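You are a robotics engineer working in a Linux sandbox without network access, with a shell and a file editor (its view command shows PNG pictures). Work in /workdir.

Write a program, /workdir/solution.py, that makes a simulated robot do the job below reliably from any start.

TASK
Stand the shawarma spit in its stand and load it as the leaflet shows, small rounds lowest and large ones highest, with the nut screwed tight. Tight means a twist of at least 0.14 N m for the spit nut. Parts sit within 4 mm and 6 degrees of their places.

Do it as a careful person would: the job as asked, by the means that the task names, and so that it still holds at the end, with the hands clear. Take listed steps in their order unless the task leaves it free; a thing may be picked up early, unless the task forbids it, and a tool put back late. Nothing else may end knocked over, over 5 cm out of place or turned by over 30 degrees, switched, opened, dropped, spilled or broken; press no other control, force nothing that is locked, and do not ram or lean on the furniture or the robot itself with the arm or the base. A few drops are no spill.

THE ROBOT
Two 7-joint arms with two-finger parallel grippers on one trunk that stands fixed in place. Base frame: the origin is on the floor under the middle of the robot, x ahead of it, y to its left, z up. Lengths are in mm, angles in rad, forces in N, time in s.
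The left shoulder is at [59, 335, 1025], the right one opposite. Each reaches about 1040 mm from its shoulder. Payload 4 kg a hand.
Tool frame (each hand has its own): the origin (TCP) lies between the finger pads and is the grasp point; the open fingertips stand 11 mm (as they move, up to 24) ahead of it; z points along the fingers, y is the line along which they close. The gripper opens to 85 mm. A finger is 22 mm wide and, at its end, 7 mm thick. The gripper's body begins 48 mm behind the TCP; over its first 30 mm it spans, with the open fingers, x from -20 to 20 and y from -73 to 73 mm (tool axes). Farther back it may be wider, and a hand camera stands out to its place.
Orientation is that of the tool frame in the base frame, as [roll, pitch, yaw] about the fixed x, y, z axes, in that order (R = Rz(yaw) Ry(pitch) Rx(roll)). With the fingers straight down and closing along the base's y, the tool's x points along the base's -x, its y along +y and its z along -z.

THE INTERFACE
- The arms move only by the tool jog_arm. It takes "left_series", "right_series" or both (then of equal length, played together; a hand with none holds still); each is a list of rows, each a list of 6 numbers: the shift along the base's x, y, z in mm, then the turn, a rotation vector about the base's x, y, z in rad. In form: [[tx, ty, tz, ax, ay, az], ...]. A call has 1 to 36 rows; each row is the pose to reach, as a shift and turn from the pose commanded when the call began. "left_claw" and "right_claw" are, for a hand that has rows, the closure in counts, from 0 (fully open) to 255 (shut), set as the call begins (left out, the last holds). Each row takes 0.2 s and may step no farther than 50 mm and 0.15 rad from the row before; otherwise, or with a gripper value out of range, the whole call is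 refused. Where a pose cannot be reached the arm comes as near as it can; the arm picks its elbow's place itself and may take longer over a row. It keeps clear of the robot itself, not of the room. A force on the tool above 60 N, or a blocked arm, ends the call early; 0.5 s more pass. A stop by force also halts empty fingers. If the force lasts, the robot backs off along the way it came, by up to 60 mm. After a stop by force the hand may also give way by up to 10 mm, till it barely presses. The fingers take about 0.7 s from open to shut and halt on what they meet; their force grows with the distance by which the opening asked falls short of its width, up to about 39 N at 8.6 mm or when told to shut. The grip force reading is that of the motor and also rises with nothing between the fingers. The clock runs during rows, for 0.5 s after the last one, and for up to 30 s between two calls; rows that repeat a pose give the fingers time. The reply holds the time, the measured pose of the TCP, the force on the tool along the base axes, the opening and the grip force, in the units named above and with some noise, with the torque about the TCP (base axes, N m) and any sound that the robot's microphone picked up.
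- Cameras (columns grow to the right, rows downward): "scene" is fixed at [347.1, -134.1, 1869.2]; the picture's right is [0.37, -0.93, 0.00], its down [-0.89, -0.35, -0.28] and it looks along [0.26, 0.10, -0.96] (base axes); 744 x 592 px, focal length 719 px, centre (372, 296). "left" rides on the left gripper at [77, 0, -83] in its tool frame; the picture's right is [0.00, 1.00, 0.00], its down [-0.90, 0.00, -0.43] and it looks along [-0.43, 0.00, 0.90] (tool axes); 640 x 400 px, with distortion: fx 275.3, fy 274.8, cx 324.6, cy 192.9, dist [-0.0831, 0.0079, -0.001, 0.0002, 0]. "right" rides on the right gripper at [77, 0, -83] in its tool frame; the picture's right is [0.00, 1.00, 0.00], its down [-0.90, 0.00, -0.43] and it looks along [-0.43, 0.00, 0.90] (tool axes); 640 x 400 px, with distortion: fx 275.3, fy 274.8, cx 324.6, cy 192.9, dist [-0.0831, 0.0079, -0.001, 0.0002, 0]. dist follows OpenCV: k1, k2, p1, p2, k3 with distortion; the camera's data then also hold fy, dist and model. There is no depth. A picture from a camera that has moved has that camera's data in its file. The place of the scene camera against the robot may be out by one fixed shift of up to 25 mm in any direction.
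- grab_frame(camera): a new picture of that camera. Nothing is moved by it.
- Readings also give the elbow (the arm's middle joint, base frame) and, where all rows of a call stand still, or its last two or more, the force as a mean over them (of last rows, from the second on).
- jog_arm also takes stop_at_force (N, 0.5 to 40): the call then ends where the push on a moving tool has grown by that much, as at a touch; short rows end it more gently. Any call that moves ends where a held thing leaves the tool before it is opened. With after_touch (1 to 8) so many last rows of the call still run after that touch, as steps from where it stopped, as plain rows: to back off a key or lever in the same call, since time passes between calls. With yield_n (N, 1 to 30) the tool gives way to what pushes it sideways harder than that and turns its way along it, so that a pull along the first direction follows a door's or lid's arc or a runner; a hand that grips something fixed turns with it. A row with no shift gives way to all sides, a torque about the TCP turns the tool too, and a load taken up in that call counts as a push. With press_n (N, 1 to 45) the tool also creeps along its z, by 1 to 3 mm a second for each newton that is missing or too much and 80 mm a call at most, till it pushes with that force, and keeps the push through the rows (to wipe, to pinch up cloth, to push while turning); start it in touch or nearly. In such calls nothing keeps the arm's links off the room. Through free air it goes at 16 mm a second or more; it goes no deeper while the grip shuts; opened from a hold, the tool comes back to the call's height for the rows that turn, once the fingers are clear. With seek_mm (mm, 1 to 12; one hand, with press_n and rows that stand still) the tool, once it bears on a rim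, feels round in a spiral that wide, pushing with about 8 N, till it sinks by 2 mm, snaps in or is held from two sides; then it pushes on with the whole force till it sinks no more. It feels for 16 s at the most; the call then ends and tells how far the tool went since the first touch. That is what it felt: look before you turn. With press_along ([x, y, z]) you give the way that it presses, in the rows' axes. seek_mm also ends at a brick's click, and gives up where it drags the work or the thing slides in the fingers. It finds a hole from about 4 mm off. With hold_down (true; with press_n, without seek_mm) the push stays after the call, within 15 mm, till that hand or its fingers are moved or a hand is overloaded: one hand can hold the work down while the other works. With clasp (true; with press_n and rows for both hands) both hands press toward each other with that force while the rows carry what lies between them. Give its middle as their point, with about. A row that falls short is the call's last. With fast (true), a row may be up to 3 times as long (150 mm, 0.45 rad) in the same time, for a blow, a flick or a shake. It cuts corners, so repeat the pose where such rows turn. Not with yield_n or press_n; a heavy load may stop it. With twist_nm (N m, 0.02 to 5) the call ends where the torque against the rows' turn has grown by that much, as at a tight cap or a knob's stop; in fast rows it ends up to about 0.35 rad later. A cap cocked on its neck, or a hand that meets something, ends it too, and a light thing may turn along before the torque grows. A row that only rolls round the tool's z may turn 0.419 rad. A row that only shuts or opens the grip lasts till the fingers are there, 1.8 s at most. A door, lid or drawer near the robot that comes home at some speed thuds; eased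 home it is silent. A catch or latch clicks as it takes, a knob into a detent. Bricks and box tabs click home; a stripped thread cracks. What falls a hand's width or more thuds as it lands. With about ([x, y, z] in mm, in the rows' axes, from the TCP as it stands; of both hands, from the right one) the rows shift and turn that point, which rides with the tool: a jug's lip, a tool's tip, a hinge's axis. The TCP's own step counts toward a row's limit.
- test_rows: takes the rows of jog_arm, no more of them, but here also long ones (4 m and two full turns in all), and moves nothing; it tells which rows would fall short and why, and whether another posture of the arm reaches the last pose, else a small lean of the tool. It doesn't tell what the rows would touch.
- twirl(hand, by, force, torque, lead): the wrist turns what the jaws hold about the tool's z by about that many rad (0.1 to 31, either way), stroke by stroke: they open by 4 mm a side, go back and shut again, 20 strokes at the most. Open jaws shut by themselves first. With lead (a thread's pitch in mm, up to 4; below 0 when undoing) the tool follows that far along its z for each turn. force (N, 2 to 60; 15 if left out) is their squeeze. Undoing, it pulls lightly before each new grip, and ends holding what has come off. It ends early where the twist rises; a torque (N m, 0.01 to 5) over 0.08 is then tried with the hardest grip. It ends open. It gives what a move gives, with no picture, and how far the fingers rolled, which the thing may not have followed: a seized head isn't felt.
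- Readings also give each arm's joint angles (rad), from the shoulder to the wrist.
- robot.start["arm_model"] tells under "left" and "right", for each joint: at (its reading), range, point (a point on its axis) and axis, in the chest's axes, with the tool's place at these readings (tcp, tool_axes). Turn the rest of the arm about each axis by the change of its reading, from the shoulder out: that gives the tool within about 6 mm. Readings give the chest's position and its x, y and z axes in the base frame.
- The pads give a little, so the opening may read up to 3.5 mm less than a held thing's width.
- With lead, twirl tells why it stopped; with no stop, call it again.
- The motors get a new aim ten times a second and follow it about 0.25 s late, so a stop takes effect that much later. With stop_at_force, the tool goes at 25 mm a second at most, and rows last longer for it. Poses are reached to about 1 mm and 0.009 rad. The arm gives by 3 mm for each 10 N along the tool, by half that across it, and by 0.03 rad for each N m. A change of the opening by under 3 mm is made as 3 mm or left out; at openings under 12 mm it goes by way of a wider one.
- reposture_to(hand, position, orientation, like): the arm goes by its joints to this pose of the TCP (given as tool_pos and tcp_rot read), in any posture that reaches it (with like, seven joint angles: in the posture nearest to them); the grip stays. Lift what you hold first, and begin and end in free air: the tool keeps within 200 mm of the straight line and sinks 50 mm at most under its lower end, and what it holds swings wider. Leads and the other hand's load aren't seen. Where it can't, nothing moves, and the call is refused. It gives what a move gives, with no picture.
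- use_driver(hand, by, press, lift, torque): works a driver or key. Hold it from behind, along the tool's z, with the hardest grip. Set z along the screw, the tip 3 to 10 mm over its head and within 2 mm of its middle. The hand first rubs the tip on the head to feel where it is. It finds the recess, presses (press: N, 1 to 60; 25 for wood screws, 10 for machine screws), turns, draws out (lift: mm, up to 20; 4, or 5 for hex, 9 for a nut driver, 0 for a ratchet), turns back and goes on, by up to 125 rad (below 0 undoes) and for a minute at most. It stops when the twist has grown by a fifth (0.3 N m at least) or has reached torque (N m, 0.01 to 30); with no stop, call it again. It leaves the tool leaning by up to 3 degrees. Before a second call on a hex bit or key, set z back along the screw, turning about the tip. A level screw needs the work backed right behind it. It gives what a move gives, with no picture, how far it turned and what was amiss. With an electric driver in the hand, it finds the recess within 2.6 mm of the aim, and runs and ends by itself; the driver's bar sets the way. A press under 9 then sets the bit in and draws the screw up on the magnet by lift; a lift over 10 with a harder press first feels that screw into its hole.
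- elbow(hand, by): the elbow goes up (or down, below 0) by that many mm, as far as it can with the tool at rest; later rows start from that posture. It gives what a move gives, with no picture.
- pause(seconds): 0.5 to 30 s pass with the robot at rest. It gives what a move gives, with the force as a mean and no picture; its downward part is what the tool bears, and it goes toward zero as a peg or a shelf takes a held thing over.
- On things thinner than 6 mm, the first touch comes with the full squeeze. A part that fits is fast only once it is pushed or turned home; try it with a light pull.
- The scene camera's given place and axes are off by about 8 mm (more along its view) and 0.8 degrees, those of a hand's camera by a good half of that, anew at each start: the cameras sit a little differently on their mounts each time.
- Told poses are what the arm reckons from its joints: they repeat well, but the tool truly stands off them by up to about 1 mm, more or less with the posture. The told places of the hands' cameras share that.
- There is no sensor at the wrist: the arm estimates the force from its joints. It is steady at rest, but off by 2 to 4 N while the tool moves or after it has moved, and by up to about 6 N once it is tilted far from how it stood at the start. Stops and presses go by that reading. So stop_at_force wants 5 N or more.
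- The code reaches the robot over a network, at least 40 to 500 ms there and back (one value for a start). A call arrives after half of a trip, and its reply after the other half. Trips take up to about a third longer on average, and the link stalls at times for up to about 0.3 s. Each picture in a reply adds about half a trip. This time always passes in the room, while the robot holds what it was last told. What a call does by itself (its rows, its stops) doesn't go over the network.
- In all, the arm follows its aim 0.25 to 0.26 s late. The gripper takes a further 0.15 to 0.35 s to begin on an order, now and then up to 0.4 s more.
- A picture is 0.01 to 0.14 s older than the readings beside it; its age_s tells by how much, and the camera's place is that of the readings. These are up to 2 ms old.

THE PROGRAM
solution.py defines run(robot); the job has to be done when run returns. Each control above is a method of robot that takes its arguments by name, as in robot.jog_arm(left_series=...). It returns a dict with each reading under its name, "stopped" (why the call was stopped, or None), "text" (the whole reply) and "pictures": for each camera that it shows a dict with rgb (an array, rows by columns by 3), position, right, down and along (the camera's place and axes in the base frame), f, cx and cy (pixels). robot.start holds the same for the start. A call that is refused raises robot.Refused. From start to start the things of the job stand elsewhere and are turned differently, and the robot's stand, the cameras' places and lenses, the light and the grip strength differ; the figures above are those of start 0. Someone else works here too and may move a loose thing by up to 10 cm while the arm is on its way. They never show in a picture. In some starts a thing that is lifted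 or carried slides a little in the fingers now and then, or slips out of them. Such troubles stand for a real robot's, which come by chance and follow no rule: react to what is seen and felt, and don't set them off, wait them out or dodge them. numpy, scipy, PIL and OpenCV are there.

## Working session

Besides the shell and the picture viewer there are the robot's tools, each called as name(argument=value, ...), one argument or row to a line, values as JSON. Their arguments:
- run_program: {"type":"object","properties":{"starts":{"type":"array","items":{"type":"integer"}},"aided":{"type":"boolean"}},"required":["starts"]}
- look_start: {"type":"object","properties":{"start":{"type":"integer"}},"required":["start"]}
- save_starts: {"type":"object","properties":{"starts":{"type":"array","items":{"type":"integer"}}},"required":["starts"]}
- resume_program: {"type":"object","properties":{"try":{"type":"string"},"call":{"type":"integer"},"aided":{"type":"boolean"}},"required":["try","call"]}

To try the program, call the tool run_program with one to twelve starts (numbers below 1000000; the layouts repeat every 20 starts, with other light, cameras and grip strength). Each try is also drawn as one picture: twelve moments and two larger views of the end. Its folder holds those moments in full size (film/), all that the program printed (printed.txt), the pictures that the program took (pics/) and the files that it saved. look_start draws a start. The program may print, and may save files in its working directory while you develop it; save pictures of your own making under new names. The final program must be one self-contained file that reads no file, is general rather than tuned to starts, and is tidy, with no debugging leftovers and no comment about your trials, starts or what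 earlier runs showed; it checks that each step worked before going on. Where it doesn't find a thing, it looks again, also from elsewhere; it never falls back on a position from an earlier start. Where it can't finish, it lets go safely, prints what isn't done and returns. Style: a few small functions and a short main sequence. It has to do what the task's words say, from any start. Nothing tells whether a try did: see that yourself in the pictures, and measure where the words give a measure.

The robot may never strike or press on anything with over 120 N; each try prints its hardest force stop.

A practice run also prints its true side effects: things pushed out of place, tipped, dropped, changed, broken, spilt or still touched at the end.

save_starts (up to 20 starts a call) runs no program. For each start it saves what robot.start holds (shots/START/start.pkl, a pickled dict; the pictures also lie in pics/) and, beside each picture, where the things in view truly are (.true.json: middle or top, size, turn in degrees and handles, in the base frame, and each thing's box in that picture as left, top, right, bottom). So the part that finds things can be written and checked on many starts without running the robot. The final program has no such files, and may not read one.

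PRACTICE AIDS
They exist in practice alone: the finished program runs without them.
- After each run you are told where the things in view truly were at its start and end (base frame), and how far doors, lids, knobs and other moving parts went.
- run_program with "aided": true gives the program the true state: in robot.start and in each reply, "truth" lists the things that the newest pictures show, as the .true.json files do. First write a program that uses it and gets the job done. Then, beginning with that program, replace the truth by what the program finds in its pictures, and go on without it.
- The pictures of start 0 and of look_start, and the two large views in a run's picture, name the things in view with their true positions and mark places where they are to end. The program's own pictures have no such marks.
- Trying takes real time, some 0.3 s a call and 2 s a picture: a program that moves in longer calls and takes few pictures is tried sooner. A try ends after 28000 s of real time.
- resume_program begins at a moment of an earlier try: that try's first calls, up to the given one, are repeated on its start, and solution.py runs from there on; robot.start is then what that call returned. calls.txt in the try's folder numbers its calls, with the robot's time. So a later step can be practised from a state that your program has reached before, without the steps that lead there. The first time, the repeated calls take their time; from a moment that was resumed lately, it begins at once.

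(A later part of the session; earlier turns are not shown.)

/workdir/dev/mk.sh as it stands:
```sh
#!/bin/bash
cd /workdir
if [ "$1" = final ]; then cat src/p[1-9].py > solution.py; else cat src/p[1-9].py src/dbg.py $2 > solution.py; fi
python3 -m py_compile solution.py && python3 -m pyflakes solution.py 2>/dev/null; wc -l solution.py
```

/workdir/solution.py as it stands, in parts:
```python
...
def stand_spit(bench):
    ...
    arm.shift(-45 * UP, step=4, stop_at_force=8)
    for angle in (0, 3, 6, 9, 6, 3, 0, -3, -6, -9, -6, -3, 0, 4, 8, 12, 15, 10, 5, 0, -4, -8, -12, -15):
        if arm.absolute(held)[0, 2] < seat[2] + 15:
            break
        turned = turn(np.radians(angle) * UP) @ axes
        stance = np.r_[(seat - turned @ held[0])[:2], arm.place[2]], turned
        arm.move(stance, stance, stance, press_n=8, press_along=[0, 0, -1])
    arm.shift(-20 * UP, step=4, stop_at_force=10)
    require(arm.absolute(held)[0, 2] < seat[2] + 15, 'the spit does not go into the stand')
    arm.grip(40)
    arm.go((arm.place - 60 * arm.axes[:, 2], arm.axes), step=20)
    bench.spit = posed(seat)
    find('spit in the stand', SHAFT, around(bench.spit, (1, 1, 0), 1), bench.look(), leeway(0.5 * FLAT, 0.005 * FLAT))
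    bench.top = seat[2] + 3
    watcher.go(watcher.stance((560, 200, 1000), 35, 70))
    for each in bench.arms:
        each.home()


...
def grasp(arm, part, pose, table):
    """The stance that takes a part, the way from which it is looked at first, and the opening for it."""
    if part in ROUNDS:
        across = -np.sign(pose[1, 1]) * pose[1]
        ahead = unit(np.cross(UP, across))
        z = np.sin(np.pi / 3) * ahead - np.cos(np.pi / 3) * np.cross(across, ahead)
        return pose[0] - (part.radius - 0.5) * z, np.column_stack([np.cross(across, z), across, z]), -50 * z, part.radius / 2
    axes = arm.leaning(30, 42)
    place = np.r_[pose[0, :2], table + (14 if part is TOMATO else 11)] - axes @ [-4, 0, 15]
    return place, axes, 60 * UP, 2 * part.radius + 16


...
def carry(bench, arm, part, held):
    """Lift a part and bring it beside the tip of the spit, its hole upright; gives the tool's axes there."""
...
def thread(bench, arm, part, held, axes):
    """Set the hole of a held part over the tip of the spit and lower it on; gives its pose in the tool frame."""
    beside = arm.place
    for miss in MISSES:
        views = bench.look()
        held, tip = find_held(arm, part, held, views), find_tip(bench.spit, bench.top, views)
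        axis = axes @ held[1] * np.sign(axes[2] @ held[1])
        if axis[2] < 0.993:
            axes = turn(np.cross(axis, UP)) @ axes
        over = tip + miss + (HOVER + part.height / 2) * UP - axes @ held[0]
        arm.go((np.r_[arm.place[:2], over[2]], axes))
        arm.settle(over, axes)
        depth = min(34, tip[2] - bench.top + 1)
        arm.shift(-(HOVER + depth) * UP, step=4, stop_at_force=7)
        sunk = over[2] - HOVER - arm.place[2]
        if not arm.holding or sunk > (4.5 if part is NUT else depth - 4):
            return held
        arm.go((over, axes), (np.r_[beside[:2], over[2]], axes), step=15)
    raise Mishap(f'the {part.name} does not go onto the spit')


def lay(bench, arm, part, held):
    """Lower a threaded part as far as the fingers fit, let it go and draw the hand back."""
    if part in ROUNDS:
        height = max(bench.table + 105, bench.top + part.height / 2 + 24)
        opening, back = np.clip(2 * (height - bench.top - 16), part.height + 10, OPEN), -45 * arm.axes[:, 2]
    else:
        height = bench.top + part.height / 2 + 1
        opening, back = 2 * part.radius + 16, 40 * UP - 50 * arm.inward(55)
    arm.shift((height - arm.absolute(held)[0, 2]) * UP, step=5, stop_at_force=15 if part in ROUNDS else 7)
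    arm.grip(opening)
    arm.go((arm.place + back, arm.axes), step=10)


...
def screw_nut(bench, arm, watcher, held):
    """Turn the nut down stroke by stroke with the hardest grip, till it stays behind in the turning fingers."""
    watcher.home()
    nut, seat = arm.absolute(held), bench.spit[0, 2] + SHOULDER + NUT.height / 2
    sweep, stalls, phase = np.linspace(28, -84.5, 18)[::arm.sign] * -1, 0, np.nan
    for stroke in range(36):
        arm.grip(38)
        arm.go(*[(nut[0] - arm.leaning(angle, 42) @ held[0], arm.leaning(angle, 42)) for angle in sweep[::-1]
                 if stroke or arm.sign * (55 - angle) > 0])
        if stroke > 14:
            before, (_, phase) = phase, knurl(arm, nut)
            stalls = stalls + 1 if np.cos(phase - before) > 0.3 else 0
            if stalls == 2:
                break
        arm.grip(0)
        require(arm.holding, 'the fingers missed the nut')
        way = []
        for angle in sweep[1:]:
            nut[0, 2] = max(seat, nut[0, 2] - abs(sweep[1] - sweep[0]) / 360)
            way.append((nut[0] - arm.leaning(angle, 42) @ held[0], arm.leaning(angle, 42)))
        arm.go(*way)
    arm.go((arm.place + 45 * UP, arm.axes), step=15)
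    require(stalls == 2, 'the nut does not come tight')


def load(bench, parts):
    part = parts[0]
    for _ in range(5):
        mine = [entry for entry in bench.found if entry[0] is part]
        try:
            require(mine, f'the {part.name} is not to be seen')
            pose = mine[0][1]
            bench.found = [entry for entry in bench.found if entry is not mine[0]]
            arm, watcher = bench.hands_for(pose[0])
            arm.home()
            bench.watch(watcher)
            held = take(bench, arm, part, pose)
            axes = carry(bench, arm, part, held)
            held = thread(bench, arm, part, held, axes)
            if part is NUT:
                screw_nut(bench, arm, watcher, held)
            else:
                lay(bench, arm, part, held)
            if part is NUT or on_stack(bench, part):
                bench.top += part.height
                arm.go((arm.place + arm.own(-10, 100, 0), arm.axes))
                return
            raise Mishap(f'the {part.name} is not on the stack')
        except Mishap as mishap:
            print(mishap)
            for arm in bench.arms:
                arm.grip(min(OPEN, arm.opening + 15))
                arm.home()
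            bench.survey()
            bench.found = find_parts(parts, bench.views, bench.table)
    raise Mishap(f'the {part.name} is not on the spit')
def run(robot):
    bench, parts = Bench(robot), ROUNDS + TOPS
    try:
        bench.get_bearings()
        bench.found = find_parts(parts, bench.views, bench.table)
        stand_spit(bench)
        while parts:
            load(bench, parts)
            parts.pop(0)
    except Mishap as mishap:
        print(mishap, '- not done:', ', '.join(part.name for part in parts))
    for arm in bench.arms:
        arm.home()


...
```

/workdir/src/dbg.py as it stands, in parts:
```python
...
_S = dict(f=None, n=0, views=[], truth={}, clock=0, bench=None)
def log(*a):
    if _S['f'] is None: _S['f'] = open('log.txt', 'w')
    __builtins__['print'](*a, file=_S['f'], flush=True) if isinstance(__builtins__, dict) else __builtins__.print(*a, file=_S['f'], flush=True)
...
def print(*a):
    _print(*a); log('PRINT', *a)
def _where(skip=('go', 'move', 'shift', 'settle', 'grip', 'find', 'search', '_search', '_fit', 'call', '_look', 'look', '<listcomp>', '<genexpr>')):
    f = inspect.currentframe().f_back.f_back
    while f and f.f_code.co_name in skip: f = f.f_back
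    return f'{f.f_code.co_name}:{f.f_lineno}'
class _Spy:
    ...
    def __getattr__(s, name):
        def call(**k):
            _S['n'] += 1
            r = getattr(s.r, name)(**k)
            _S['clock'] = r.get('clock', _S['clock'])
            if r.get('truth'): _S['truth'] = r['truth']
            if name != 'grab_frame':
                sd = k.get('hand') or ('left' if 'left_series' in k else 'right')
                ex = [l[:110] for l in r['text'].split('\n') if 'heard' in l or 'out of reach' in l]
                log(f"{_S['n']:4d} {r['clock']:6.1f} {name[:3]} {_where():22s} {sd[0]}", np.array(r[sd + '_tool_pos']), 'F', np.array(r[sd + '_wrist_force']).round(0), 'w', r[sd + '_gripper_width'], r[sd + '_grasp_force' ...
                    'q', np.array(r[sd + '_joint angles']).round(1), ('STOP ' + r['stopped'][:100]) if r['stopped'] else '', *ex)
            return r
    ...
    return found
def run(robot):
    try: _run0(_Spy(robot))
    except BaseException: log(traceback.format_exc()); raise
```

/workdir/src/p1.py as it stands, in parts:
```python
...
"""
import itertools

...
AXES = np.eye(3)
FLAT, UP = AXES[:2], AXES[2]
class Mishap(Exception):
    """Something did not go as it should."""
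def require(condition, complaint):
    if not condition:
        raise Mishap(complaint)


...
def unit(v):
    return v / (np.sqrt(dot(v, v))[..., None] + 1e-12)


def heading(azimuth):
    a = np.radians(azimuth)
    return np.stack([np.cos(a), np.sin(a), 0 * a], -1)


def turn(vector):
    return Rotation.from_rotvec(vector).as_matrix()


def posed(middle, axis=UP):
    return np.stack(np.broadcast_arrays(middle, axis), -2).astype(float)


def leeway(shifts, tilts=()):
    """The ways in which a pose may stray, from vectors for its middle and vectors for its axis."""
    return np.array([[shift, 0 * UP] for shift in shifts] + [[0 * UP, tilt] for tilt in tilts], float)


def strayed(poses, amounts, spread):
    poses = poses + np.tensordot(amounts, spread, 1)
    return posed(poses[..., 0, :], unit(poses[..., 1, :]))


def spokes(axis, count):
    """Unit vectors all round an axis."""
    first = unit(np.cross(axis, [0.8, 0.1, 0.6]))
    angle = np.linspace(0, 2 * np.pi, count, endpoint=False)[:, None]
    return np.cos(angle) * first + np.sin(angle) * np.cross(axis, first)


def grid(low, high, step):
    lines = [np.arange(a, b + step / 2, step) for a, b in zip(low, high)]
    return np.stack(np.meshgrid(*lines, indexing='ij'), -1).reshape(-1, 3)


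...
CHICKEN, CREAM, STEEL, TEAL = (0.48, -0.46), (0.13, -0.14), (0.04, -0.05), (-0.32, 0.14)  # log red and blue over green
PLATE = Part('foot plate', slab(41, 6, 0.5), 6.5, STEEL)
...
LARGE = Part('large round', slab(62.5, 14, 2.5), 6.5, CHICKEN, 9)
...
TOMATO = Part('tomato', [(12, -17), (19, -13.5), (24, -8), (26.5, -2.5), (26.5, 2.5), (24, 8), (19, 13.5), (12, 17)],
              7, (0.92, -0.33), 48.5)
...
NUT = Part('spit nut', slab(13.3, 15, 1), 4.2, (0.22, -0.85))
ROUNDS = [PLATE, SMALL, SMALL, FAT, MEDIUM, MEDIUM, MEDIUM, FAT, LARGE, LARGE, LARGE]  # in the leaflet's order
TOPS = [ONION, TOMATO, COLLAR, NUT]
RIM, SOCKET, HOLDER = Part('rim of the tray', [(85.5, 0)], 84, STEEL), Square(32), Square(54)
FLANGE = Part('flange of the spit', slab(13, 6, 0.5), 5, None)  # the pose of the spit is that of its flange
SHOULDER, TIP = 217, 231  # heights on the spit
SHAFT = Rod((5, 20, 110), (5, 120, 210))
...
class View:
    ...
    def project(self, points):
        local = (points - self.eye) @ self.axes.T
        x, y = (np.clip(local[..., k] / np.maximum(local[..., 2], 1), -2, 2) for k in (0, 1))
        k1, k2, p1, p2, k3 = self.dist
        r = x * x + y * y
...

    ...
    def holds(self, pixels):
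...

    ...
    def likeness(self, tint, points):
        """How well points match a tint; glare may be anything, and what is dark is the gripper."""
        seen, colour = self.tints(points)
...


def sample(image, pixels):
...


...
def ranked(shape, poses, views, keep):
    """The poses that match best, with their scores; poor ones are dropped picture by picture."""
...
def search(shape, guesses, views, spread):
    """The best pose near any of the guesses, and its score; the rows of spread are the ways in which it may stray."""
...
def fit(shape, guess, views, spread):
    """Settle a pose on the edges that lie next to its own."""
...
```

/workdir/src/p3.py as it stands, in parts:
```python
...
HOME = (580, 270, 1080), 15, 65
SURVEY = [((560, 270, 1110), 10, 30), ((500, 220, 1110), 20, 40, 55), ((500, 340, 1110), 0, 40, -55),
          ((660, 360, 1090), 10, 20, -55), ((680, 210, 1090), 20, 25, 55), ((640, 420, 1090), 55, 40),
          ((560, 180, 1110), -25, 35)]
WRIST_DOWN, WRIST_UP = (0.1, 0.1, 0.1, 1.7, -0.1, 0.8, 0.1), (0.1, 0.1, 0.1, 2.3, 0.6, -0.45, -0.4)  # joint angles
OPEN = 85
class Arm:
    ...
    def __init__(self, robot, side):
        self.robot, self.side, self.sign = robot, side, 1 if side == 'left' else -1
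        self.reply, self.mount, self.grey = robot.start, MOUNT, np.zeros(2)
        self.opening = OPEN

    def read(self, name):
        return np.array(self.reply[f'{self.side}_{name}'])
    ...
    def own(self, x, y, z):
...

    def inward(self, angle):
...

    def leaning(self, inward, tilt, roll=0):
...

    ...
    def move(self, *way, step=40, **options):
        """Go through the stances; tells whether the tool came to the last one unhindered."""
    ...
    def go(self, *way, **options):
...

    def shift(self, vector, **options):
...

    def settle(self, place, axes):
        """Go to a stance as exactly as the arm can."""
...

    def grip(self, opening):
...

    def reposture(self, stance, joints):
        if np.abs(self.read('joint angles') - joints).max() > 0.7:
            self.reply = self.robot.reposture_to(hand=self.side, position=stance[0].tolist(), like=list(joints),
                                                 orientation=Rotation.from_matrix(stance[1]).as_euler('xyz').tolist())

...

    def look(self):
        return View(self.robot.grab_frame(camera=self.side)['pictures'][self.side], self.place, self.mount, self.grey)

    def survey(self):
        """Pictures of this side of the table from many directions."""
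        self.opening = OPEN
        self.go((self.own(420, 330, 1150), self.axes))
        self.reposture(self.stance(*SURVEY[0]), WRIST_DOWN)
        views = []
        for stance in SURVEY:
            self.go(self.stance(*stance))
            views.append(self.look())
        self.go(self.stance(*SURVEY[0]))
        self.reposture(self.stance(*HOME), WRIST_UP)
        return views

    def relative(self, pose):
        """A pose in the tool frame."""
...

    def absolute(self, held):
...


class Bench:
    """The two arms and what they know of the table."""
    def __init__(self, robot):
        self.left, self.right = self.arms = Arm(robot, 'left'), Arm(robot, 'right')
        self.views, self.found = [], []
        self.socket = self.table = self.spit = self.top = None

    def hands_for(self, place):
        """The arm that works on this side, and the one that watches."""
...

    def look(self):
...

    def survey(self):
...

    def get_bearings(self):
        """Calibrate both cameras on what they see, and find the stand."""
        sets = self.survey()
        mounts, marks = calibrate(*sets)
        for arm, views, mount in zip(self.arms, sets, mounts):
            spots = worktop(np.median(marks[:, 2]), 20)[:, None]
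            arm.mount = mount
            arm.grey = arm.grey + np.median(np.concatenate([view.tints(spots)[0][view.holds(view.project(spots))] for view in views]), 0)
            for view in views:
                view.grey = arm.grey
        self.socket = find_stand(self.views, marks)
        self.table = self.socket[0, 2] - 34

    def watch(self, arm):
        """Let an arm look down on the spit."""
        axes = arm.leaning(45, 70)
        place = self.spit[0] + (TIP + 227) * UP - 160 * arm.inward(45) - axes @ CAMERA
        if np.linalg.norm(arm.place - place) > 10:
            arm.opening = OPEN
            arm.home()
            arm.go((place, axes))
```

```bash
cd /workdir && cat > src/p2.py <<'EOF'


# ---------------------------------------------------------------- finding the things

WORKTOP = np.array([[380.0, -540.0], [860.0, 540.0]])  # the corners of what the hands look over


def worktop(height, step):
    return grid((*WORKTOP[0], height), (*WORKTOP[1], height), step)


def around(pose, reach, step, axes=AXES):
    """Poses like this one within a box; reach is counted along the rows of axes."""
    return posed(pose[0] + grid(-np.array(reach), reach, step) @ axes, pose[1])


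def clear_of(poses, other, distance):
    return poses[np.linalg.norm(poses[:, 0, :2] - other[0, :2], axis=1) > distance]


def find(name, shape, guesses, views, spread, least=0.3):
    pose, score = search(shape, guesses, views, spread)
    require(score > least, f'the {name} is not to be seen')
    return pose


def find_square(name, shape, middle, views):
    guesses = np.concatenate([around(posed(middle, heading(yaw)), (4, 4, 2), 2) for yaw in range(-45, 45, 4)])
    return find(name, shape, guesses, views, leeway(AXES, 0.02 * FLAT))


def find_stand(views, marks):
    """The pose of the top of the stand's socket."""
    low = np.percentile(marks[((marks[:, :2] > WORKTOP[0]) & (marks[:, :2] < WORKTOP[1])).all(1), 2], 8)
    rim = find('tray', RIM, posed(worktop(low + 20, 6)), views, leeway(np.diag([3, 3, 5])))
    return find_square('stand', SOCKET, rim[0] + 15 * UP, views)


def find_spit(bench):
    return find('spit', SHAFT, posed(worktop(bench.table + 37, 4)), bench.views, leeway(2 * FLAT, 0.01 * FLAT))


def rack_places(bench):
    """Poses on the floors of the racks, with their axes along the racks."""
    floor = worktop(bench.table + 6, 4)
    rows = floor.reshape(-1, len(np.unique(floor[:, 1])), 3)
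    teal = np.mean([view.likeness(TEAL, rows) * view.holds(view.project(rows)) for view in bench.views], 0) > 0.1
    count, labels = cv2.connectedComponents(cv2.dilate(teal.astype(np.uint8), np.ones((7, 7))))
    for spots in (rows[teal & (labels == label)] for label in range(1, count)):
        if len(spots) > 200:
            a, b, c, _ = np.c_[cv2.boxPoints(cv2.minAreaRect(spots[:, :2].astype(np.float32))), np.full(4, bench.table + 6)]
            short, long = sorted((a - b, c - b), key=np.linalg.norm)
            along, across = np.meshgrid(np.linspace(0, 1, 130), np.linspace(0.25, 0.75, 11))
            yield posed(b + along.reshape(-1, 1) * long + across.reshape(-1, 1) * short, unit(long))


def find_racked(bench, parts):
    """Those of the parts that stand in the racks, as (part, pose). The best match claims its slot first."""
    matches, found = [], []
    for part in dict.fromkeys(parts):
        poses, scores = ranked(part, bench.racks + [part.radius * UP, 0 * UP], bench.views, 300)
        matches += [(part is PLATE, -score, part, pose) for pose, score in zip(poses, scores) if score > 0.17]
    wanted = list(parts)
    for _, _, part, pose in sorted(matches, key=lambda match: match[:2]):
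        if part in wanted and all(abs((pose[0] - other[0]) @ other[1]) > 25 for _, other in found):
            wanted.remove(part)
            found.append((part, fit(part, pose, bench.views, leeway(2 * FLAT))))
    return found


def find_parts(bench, parts):
    """Where the parts are, as (part, pose); those that do not show are left out."""
    found = find_racked(bench, [part for part in parts if part in ROUNDS])
    for part in (part for part in parts if part in TOPS):
        guesses = clear_of(posed(worktop(bench.table + part.height / 2, 4)), bench.holder, 35)
        pose, score = search(part, guesses, bench.views, leeway(2 * FLAT))
        if score > 0.3:
            found.append((part, pose))
    return found


def find_again(bench, arm, part, pose):
    """The pose of a part from close by; it may have been moved on the table, or roll and lean in its slot."""
    if part in TOPS:
        return find(part.name, part, clear_of(around(pose, (110, 110, 0), 2.5), bench.holder, 35), [arm.look()], leeway(1.5 * FLAT))
    roll, lean = np.cross(pose[1], UP)[None], 0.02 * posed(part.radius * pose[1], -UP)[None]
    guesses = strayed(pose, grid((-14, -6, 0), (14, 6, 0), 0.7)[:, :2] * [0.2 if part is PLATE else 1, 1], np.r_[leeway(roll), lean])
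    return find(part.name, part, guesses, bench.look(), np.r_[leeway(roll), lean], 0.2)


def find_held(arm, part, held, views):
    """The pose of a part in the tool frame; it may have slid or pivoted between the pads."""
    require(arm.holding, f'the {part.name} slipped out of the fingers')
    frame = arm.axes.T
    if part in ROUNDS:
        guesses, spread = around(arm.absolute(held), (42, 0, 30), 1.5, frame), leeway(frame[::2])
    else:
        guesses, spread = around(arm.absolute(held), (15, 0, 15), 1, frame), leeway(frame[::2], 0.03 * frame[::2])
    return arm.relative(find(part.name, part, guesses, views, spread, 0.2))


def find_held_spit(arm, watcher, held):
    """The pose of the spit in the tool frame; it may have slid down between the pads."""
    pose, frame = arm.absolute(held), np.array([np.cross(UP, arm.axes[:, 1]), arm.axes[:, 1], UP])
    pose[0] -= 20 * UP
    return arm.relative(find('flange', FLANGE, around(pose, (4, 0, 26), 1, frame), [watcher.look()], leeway(frame[::2]), 0.2))


def on_stack(bench, part, views):
    """Whether the part shows on top of the stack; the nut stays above it till it is screwed down."""
    seat = posed(np.r_[bench.spit[0, :2], bench.top + part.height / 2])
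    pose, score = search(part, around(seat, (3, 3, 18), 1.5), views, leeway(AXES))
    return score > 0.2 and (part is NUT or abs(pose[0, 2] - seat[0, 2]) < 7)
EOF
python3 - <<'EOF'
s=open('/workdir/src/p3.py').read()
s=s.replace('''        self.opening = OPEN

    def read''','''        self.opening, self.way_back = OPEN, []

    def read''')
a=s.index('    def reposture('); b=s.index('    def look(self):\n        return View')
s=s[:a]+'''    def carry(self, name, *way, **options):
        """Go on with a thing in the hand, and keep the way back."""
        for stance in way:
            self.way_back.insert(0, (self.place, self.axes))
            arrived = self.move(stance, **options)
            require(self.holding, f'the {name} slipped out of the fingers')
            require(arrived, f'the way of the {name} is blocked')

    def release(self, opening, back):
        self.way_back = []
        self.grip(min(opening, OPEN))
        self.go((self.place + back, self.axes), step=15)

    def put_back(self):
        """Take what the hand still holds back to where it came from, and let go."""
        if self.holding and self.way_back:
            self.move(*self.way_back[:-1], step=20)
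            self.move(self.way_back[-1], step=4, stop_at_force=10)
        if self.holding or self.way_back:
            self.release(self.read('gripper_width') + 12, -45 * self.axes[:, 2])

    def reposture(self, stance, joints):
        """Unwind the arm on its way to a stance; where it finds no way, it tries a little higher."""
        for lift in (0, 15, 30, 45):
            if np.abs(self.read('joint angles') - joints).max() > 0.7:
                with contextlib.suppress(self.robot.Refused):
                    self.reply = self.robot.reposture_to(hand=self.side, position=(stance[0] + lift * UP).tolist(), like=list(joints),
                                                         orientation=Rotation.from_matrix(stance[1]).as_euler('xyz').tolist())

    def home(self):
        """Rise and go home with the empty hand."""
        home = self.stance(*HOME)
        if np.linalg.norm(self.place - home[0]) > 10:
            self.move((np.r_[self.place[:2], max(self.place[2], 1060)], self.axes), home)
        self.reposture(home, WRIST_UP)

'''+s[b:]
s=s.replace('''        self.go((self.own(420, 330, 1150), self.axes))
        self.reposture(self.stance(*SURVEY[0]), WRIST_DOWN)''','''        self.reposture(self.stance(*SURVEY[0]), WRIST_DOWN)''')
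s=s.replace('''        self.go(self.stance(*SURVEY[0]))
        self.reposture(self.stance(*HOME), WRIST_UP)
        return views''','''        self.go(self.stance(*SURVEY[0]))
        self.reposture(self.stance(*HOME), WRIST_UP)
        return views''')
s=s.replace('''        self.socket = self.table = self.spit = self.top = None''','''        self.table = self.socket = self.holder = self.racks = self.spit = self.top = None''')
s=s.replace('''        """Calibrate both cameras on what they see, and find the stand."""
''','''        """Calibrate both cameras on what they see, and find the stand, the spit's holder and the racks."""
        for arm in self.arms:
            arm.go((arm.own(420, 330, 1150), arm.axes))
''')
s=s.replace('''        self.table = self.socket[0, 2] - 34
''','''        self.table = self.socket[0, 2] - 34
        self.holder = find_square('holder', HOLDER, find_spit(self)[0] - 33 * UP, self.views)
        self.racks = np.concatenate(list(rack_places(self)))
''')
open('/workdir/src/p3.py','w').write(s)
s=open('/workdir/src/p1.py').read()
s=s.replace('import itertools','import contextlib\nimport itertools')
open('/workdir/src/p1.py','w').write(s)
EOF
cat > src/p4.py <<'EOF'


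# ---------------------------------------------------------------- the spit

TWISTS = (0, 3, 6, 9, 6, 3, 0, -3, -6, -9, -6, -3, 0, 4, 8, 12, 15, 10, 5, 0, -4, -8, -12, -15)


def take_spit(bench, arm, spit):
    """Grip the spit low on its shaft after a close look; gives its pose in the tool frame."""
    axes = arm.leaning(25, 55)
    before = spit[0] + 73 * UP - 70 * axes[:, 2]
    arm.opening = OPEN
    arm.go((np.r_[before[:2], arm.place[2]], axes), (before, axes))
    views = bench.look()
    spit = find('spit', SHAFT, around(spit, (30, 30, 0), 2), views, leeway(FLAT, 0.005 * FLAT))
    bench.socket = fit(SOCKET, bench.socket, views, leeway(FLAT, 0.01 * FLAT))
    arm.go((spit[0] + 73 * spit[1] - 8 * axes[:, 2], axes), step=10, stop_at_force=10)
    arm.grip(0)
    return arm.relative(spit)


def insert_spit(arm, held, seat):
    """Lower the square foot into the socket; where it stays on the rim, turn it to and fro."""
    axes = arm.axes
    arm.settle(seat + 36 * UP - axes @ held[0], axes)
    arm.shift(-45 * UP, step=4, stop_at_force=8)
    for angle in TWISTS:
        if arm.absolute(held)[0, 2] < seat[2] + 15:
            break
        turned = turn(np.radians(angle) * UP) @ axes
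        stance = np.r_[(seat - turned @ held[0])[:2], arm.place[2]], turned
        arm.move(stance, stance, stance, press_n=8, press_along=[0, 0, -1])
    arm.shift(-20 * UP, step=4, stop_at_force=10)
    require(arm.absolute(held)[0, 2] < seat[2] + 15, 'the spit does not go into the stand')


def stand_spit(bench):
    spit = find_spit(bench)
    if np.linalg.norm(spit[0] - bench.socket[0]) > 15:
        arm, watcher = bench.hands_for(spit[0])
        aside = watcher.stance((560, 200, 1000), 35, 70)
        watcher.go(aside, (bench.socket[0] + watcher.own(-80, 100, 126), watcher.leaning(50, 70)))
        held = take_spit(bench, arm, spit)
        arm.carry('spit', (arm.place + 55 * UP, arm.axes), step=10)
        held, seat = find_held_spit(arm, watcher, held), bench.socket[0] + 3 * UP
        twist = np.arctan2(np.cross(bench.holder[1], bench.socket[1])[2], bench.holder[1] @ bench.socket[1])
        axes = turn(((twist + np.pi / 4) % (np.pi / 2) - np.pi / 4) * UP) @ arm.axes
        over = seat + 50 * UP - axes @ held[0]
        arm.carry('spit', (np.r_[arm.place[:2], over[2]], arm.axes), (over, axes), step=10, stop_at_force=10)
        insert_spit(arm, find_held_spit(arm, watcher, held), seat)
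        arm.release(40, -60 * arm.axes[:, 2])
        find('spit in the stand', SHAFT, around(posed(seat), (1, 1, 0), 1), bench.look(), leeway(0.5 * FLAT, 0.005 * FLAT))
        watcher.go(aside)
    bench.spit, bench.top = posed(bench.socket[0] + 3 * UP), bench.socket[0, 2] + 6
    for each in bench.arms:
        each.home()


# ---------------------------------------------------------------- loading

HOVER = 12


def grasp(arm, part, pose, table):
    """The stance that takes a part, the way from which it is looked at first, and the opening for it."""
    if part in ROUNDS:
        across = -np.sign(pose[1, 1]) * pose[1]
        ahead = unit(np.cross(UP, across))
        z = unit(ahead - 0.45 * np.cross(across, ahead))
        spare = (LARGE.radius - part.radius) / 4  # keeps the knuckles off larger neighbours
        return pose[0] - (part.radius + spare - 0.5) * z, np.column_stack([np.cross(across, z), across, z]), -50 * z, part.radius / 2
    axes = arm.leaning(30, 42)
    place = np.r_[pose[0, :2], table + (14 if part is TOMATO else 11)] - axes @ [-4, 0, 15]
    return place, axes, 60 * UP, 2 * part.radius + 16


def take(bench, arm, part, pose):
    """Grip a part after a close look at it; gives its pose in the tool frame."""
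    for _ in range(3):
        place, axes, back, arm.opening = grasp(arm, part, pose, bench.table)
        arm.go((place + back + 90 * UP, axes), (place + back, axes))
        expected, pose = pose, find_again(bench, arm, part, pose)
        if part in ROUNDS or np.linalg.norm(pose[0] - expected[0]) < 10:
            break
        arm.shift(90 * UP)
    place, axes, back, _ = grasp(arm, part, pose, bench.table)
    arm.go((place + back, axes), (place, axes), step=8, stop_at_force=8)
    arm.grip(part.squeeze)
    middle, axis = arm.relative(pose)
    return posed(middle * [1, 0, 1], AXES[1] if part in ROUNDS else axis)


def bring(bench, arm, part, held):
    """Lift a part and bring it beside the tip of the spit, its hole upright."""
    level = bench.spit[0] + (TIP + HOVER + part.height / 2) * UP
    arm.carry(part.name, (arm.place + 50 * UP, arm.axes), step=12)
    if part in ROUNDS:
        axes, ahead = arm.leaning(28, 90, 90 * arm.sign), (part.radius + 15) * arm.inward(28)
        way = [(arm.place + (level - arm.absolute(held)[0]) * UP, arm.axes), (level + arm.own(-10, 160, 6) - axes @ held[0], axes)]
    else:
        axes, ahead = arm.leaning(55, 42), (part.radius + 35) * arm.inward(55)
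        way = [(arm.place + 70 * UP, axes), (level + arm.own(-70, 130, 20) - axes @ held[0], axes)]
    arm.carry(part.name, *way, (level - ahead - axes @ held[0], axes), step=35)


def thread(bench, arm, part, held):
    """Set the hole of a held part over the tip of the spit and lower it on; gives its pose in the tool frame."""
    beside, axes, tip = arm.place, arm.axes, bench.spit[0] + TIP * UP
    depth = 17 if part is NUT else min(34, tip[2] - bench.top + 1)
    for misses in range(16):
        held = find_held(arm, part, held, bench.look())
        axis = axes @ held[1] * np.sign(axes[2] @ held[1])
        if axis[2] < 0.98:
            axes = turn(np.cross(axis, UP)) @ axes
        aim = tip + part.hole / 4 * np.sqrt(misses) * heading(137.5 * misses)
        over = aim + (HOVER + part.height / 2) * UP - axes @ held[0]
        arm.go((np.r_[arm.place[:2], over[2]], axes))
        arm.settle(over, axes)
        arm.shift(-(HOVER + depth) * UP, step=4, stop_at_force=7)
        if not arm.holding or over[2] - HOVER - arm.place[2] > (6 if part is NUT else depth - 4):
            return held
        if part is NUT and not arm.shift(8 * UP, step=1.5, stop_at_force=9):  # once on the thread it withstands a pull
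            return held
        arm.go((over, axes), (np.r_[beside[:2], over[2]], axes), step=15)
    raise Mishap(f'the {part.name} does not go onto the spit')


def lay(bench, arm, part, held):
    """Lower a threaded part as far as the fingers fit, let it go and draw the hand back."""
    if part in ROUNDS:
        height = max(bench.table + 105, bench.top + part.height / 2 + 24)
        opening, back = max(2 * (height - bench.top - 16), part.height + 10), -45 * arm.axes[:, 2]
    else:
        height = bench.top + part.height / 2 + (8 if part is NUT else 1)
        opening, back = 2 * part.radius + 16, 40 * UP - 50 * arm.inward(55)
    arm.shift((height - arm.absolute(held)[0, 2]) * UP, step=5, stop_at_force=15 if part in ROUNDS else 7)
    arm.release(opening, back)


def load(bench, part):
    """Put one part on the spit."""
    entry = next((entry for entry in bench.found if entry[0] is part), None)
    require(entry, f'the {part.name} is not to be seen')
    bench.found = [other for other in bench.found if other is not entry]
    arm, watcher = bench.hands_for(entry[1][0])
    arm.home()
    bench.watch(watcher)
    held = take(bench, arm, part, entry[1])
    bring(bench, arm, part, held)
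    lay(bench, arm, part, thread(bench, arm, part, held))
    require(on_stack(bench, part, bench.look()), f'the {part.name} is not on the stack')
    arm.shift(arm.own(-10, 100, 0))


# ---------------------------------------------------------------- the nut

STROKE = np.linspace(-28, 84.5, 18)  # inward headings of the left hand; seven and a half of the nut's 24 knurls
NUT_IN_HAND = np.array([-7.5, 0, 18.8])
PITCH, TIGHT = 1, 0.14


def about_nut(arm, middle, angle):
    axes = arm.leaning(angle, 42)
    return middle - axes @ NUT_IN_HAND, axes


def knurls(arm, middle):
    """Where the nut's middle is, and the phase of its knurls."""
    view = arm.look()
    middle = find('nut', NUT, around(posed(middle), (4, 4, 0), 1), [view], leeway(0.5 * FLAT))[0]
    ring = sample(view.smooth, view.project(middle + 7 * UP + 13.2 * spokes(UP, 240))[None])[0].sum(1)
    return middle, np.angle(np.fft.rfft(ring)[24])


def stroke(arm, middle, lowest):
    """Turn the nut on by one stroke with the hardest grip and come back; gives the twist that it bore at the end."""
    arm.grip(0)
    require(arm.holding, 'the fingers missed the nut')
    heights = np.maximum(middle[2] - PITCH * (STROKE - STROKE[0]) / 360, lowest)
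    arm.go(*[about_nut(arm, np.r_[middle[:2], height], angle) for height, angle in zip(heights, STROKE)][1:])
    twist = arm.read('moment')[2]
    arm.grip(38)
    twist -= arm.read('moment')[2]
    middle[2] = heights[-1]
    arm.go(*[about_nut(arm, middle, angle) for angle in STROKE[-2::-1]])
    return twist


def tighten(bench):
    """Screw the nut down till it stays behind in the turning fingers."""
    arm, middle, lowest = bench.left, bench.spit[0] + TIP * UP, bench.spit[0, 2] + SHOULDER + NUT.height / 2
    for each in bench.arms:
        each.home()
    arm.reposture(arm.stance(*SURVEY[0]), WRIST_DOWN)
    arm.opening = 45
    arm.go(about_nut(arm, middle + 50 * UP, 28))
    middle, _ = knurls(arm, middle)
    arm.go(about_nut(arm, middle, 28), step=10, stop_at_force=10)
    arm.go(*[about_nut(arm, middle, angle) for angle in STROKE[8::-1]])
    _, phase = knurls(arm, middle)
    twists = []
    for _ in range(36):
        twist, before = stroke(arm, middle, lowest), phase
        _, phase = knurls(arm, middle)
        twists = twists + [twist] if np.cos(phase - before) > 0.3 else []
        if len(twists) > 5:
            break
    arm.release(45, 50 * UP)
    require(len(twists) > 2, 'the nut does not come tight')


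# ---------------------------------------------------------------- the job

def persist(bench, parts, step, *arguments, done=lambda: False):
    """Carry out a step; after a mishap clear the hands, look over the table anew and try again."""
    for _ in range(5):
        try:
            return step(bench, *arguments)
        except Mishap as mishap:
            print(mishap)
        bench.clear_hands()
        bench.survey()
        if done():
            return
        bench.found = find_parts(bench, parts)
    raise Mishap('giving up')


def run(robot):
    bench, parts = Bench(robot), ROUNDS + TOPS
    try:
        bench.get_bearings()
        bench.found = find_parts(bench, parts)
        persist(bench, parts, stand_spit)
        while parts:
            persist(bench, parts, load, parts[0], done=lambda: on_stack(bench, parts[0], bench.views))
            bench.top += parts.pop(0).height
        persist(bench, parts, tighten)
    except (Mishap, robot.Refused) as mishap:
        print(mishap, '- not done:', ', '.join([part.name for part in parts] + ['tightening the nut']))
    bench.clear_hands()
EOF
python3 - <<'EOF'
s=open('/workdir/src/p3.py').read()
s=s.replace('''    def watch(self, arm):''','''    def clear_hands(self):
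        for arm in self.arms:
            with contextlib.suppress(Mishap):
                arm.put_back()
        for arm in self.arms:
            arm.home()

    def watch(self, arm):''')
open('/workdir/src/p3.py','w').write(s)
s=open('/workdir/src/dbg.py').read()
s=s.replace("'look', '<listcomp>'","'look', 'carry', 'release', '<listcomp>'")
s=s.replace("            r = getattr(s.r, name)(**k)\n","            try: r = getattr(s.r, name)(**k)\n            except s.Refused as e: log('REFUSED', name, e); raise\n")
s=s.replace("def run(robot):","""_stroke0, _knurls0 = stroke, knurls
def _T(key):
    t = [x for x in _S['truth'] if key in x['name']]
    return (t[0]['centre'], t[0]['yaw'], t[0].get('foot_top_z')) if t else None
def stroke(*a):
    t = _stroke0(*a); log('     twist', round(t, 2), _T('nut'), _T('shaw')); return t
def knurls(*a):
    r = _knurls0(*a); log('     phase', round(np.degrees(r[1]))); return r
def run(robot):""")
open('/workdir/src/dbg.py','w').write(s)
EOF
cat > dev/n5.py <<'EOF'

def _run0(robot):
    bench = Bench(robot)
    bench.get_bearings()
    bench.found = find_parts(bench, [NUT])
    stand_spit(bench)
    bench.top = bench.spit[0, 2] + 215
    load(bench, NUT)
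    tighten(bench)
    bench.clear_hands()
EOF
dev/mk.sh dev dev/n5.py
```

```text
964 solution.py
```

run_program(
  starts=[2,9],
  aided=true,
)

```text
start 2: the program ran to its end; ended at 507 s after 214 calls; force stops 0; side effects: none; picture: runs/020_start2/film.png
truly, at the start (base frame, mm): shawarma spit middle [625.0, 170.0, 877.0], turned -90.0 degrees; foot plate middle [760.0, -194.0, 787.0], turned 90.0 degrees; small chicken round middle [760.0, 286.0, 789.0], turned 90.0 degrees; small chicken round middle [760.0, -286.0, 789.0], turned 90.0 degrees; fat round middle [760.0, 194.0, 794.0], turned 90.0 degrees; medium chicken round middle [760.0, 240.0, 799.0], turned 180.0 degrees; medium chicken round middle [760.0, -148.0, 799.0], turned 180.0 degrees; medium chicken round middle [760.0, -378.0, 799.0], turned 180.0 degrees; fat round middle [760.0, -332.0, 794.0], turned 90.0 degrees; large chicken round middle [760.0, 332.0, 809.0], turned 90.0 degrees; large chicken round middle [760.0, 148.0, 809.0], turned 90.0 degrees; large chicken round middle [760.0, -240.0, 809.0], turned 90.0 degrees; onion half middle [519.0, -137.0, 750.0], turned -59.0 degrees; cored tomato middle [617.0, -241.0, 757.0], turned -98.0 degrees; top collar middle [518.0, -336.0, 746.0], turned -79.0 degrees; spit nut middle [554.0, 189.0, 747.0], turned -99.0 degrees
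truly, at the end (base frame, mm): shawarma spit middle [690.0, 0.0, 877.0], turned -92.0 degrees; foot plate middle [760.0, -194.0, 787.0], turned 90.0 degrees; small chicken round middle [760.0, 286.0, 789.0], turned 90.0 degrees; small chicken round middle [760.0, -286.0, 789.0], turned 90.0 degrees; fat round middle [760.0, 194.0, 794.0], turned 90.0 degrees; medium chicken round middle [760.0, 240.0, 799.0], turned 180.0 degrees; medium chicken round middle [760.0, -148.0, 799.0], turned 180.0 degrees; medium chicken round middle [760.0, -378.0, 799.0], turned 180.0 degrees; fat round middle [760.0, -332.0, 794.0], turned 90.0 degrees; large chicken round middle [760.0, 332.0, 809.0], turned 90.0 degrees; large chicken round middle [760.0, 148.0, 809.0], turned 90.0 degrees; large chicken round middle [760.0, -240.0, 809.0], turned 90.0 degrees; onion half middle [519.0, -137.0, 750.0], turned -59.0 degrees; cored tomato middle [617.0, -241.0, 757.0], turned -98.0 degrees; top collar middle [518.0, -336.0, 746.0], turned -79.0 degrees; spit nut middle [690.0, 0.0, 1001.0], turned -124.0 degrees

start 9: the program ran to its end; ended at 457 s after 214 calls; force stops 0; side effects: none; picture: runs/020_start9/film.png
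truly, at the start (base frame, mm): shawarma spit middle [625.0, 170.0, 877.0], turned -90.0 degrees; foot plate middle [760.0, -194.0, 787.0], turned 90.0 degrees; small chicken round middle [760.0, 286.0, 789.0], turned 90.0 degrees; small chicken round middle [760.0, -286.0, 789.0], turned 90.0 degrees; fat round middle [760.0, 194.0, 794.0], turned 90.0 degrees; medium chicken round middle [760.0, 240.0, 799.0], turned 180.0 degrees; medium chicken round middle [760.0, -148.0, 799.0], turned 180.0 degrees; medium chicken round middle [760.0, -378.0, 799.0], turned 180.0 degrees; fat round middle [760.0, -332.0, 794.0], turned 90.0 degrees; large chicken round middle [760.0, 332.0, 809.0], turned 90.0 degrees; large chicken round middle [760.0, 148.0, 809.0], turned 90.0 degrees; large chicken round middle [760.0, -240.0, 809.0], turned 90.0 degrees; onion half middle [584.0, -99.0, 750.0], turned -64.0 degrees; cored tomato middle [639.0, -241.0, 757.0], turned -109.0 degrees; top collar middle [630.0, -352.0, 746.0], turned -121.0 degrees; spit nut middle [556.0, 190.0, 747.0], turned -105.0 degrees
truly, at the end (base frame, mm): shawarma spit middle [690.0, 0.0, 877.0], turned -92.0 degrees; foot plate middle [760.0, -194.0, 787.0], turned 90.0 degrees; small chicken round middle [760.0, 286.0, 789.0], turned 90.0 degrees; small chicken round middle [760.0, -286.0, 789.0], turned 90.0 degrees; fat round middle [760.0, 194.0, 794.0], turned 90.0 degrees; medium chicken round middle [760.0, 240.0, 799.0], turned 180.0 degrees; medium chicken round middle [760.0, -148.0, 799.0], turned 180.0 degrees; medium chicken round middle [760.0, -378.0, 799.0], turned 180.0 degrees; fat round middle [760.0, -332.0, 794.0], turned 90.0 degrees; large chicken round middle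 [760.0, 332.0, 809.0], turned 90.0 degrees; large chicken round middle [760.0, 148.0, 809.0], turned 90.0 degrees; large chicken round middle [760.0, -240.0, 809.0], turned 90.0 degrees; onion half middle [584.0, -99.0, 750.0], turned -64.0 degrees; cored tomato middle [639.0, -241.0, 757.0], turned -109.0 degrees; top collar middle [630.0, -352.0, 746.0], turned -121.0 degrees; spit nut middle [690.0, 0.0, 1001.0], turned -133.0 degrees
```

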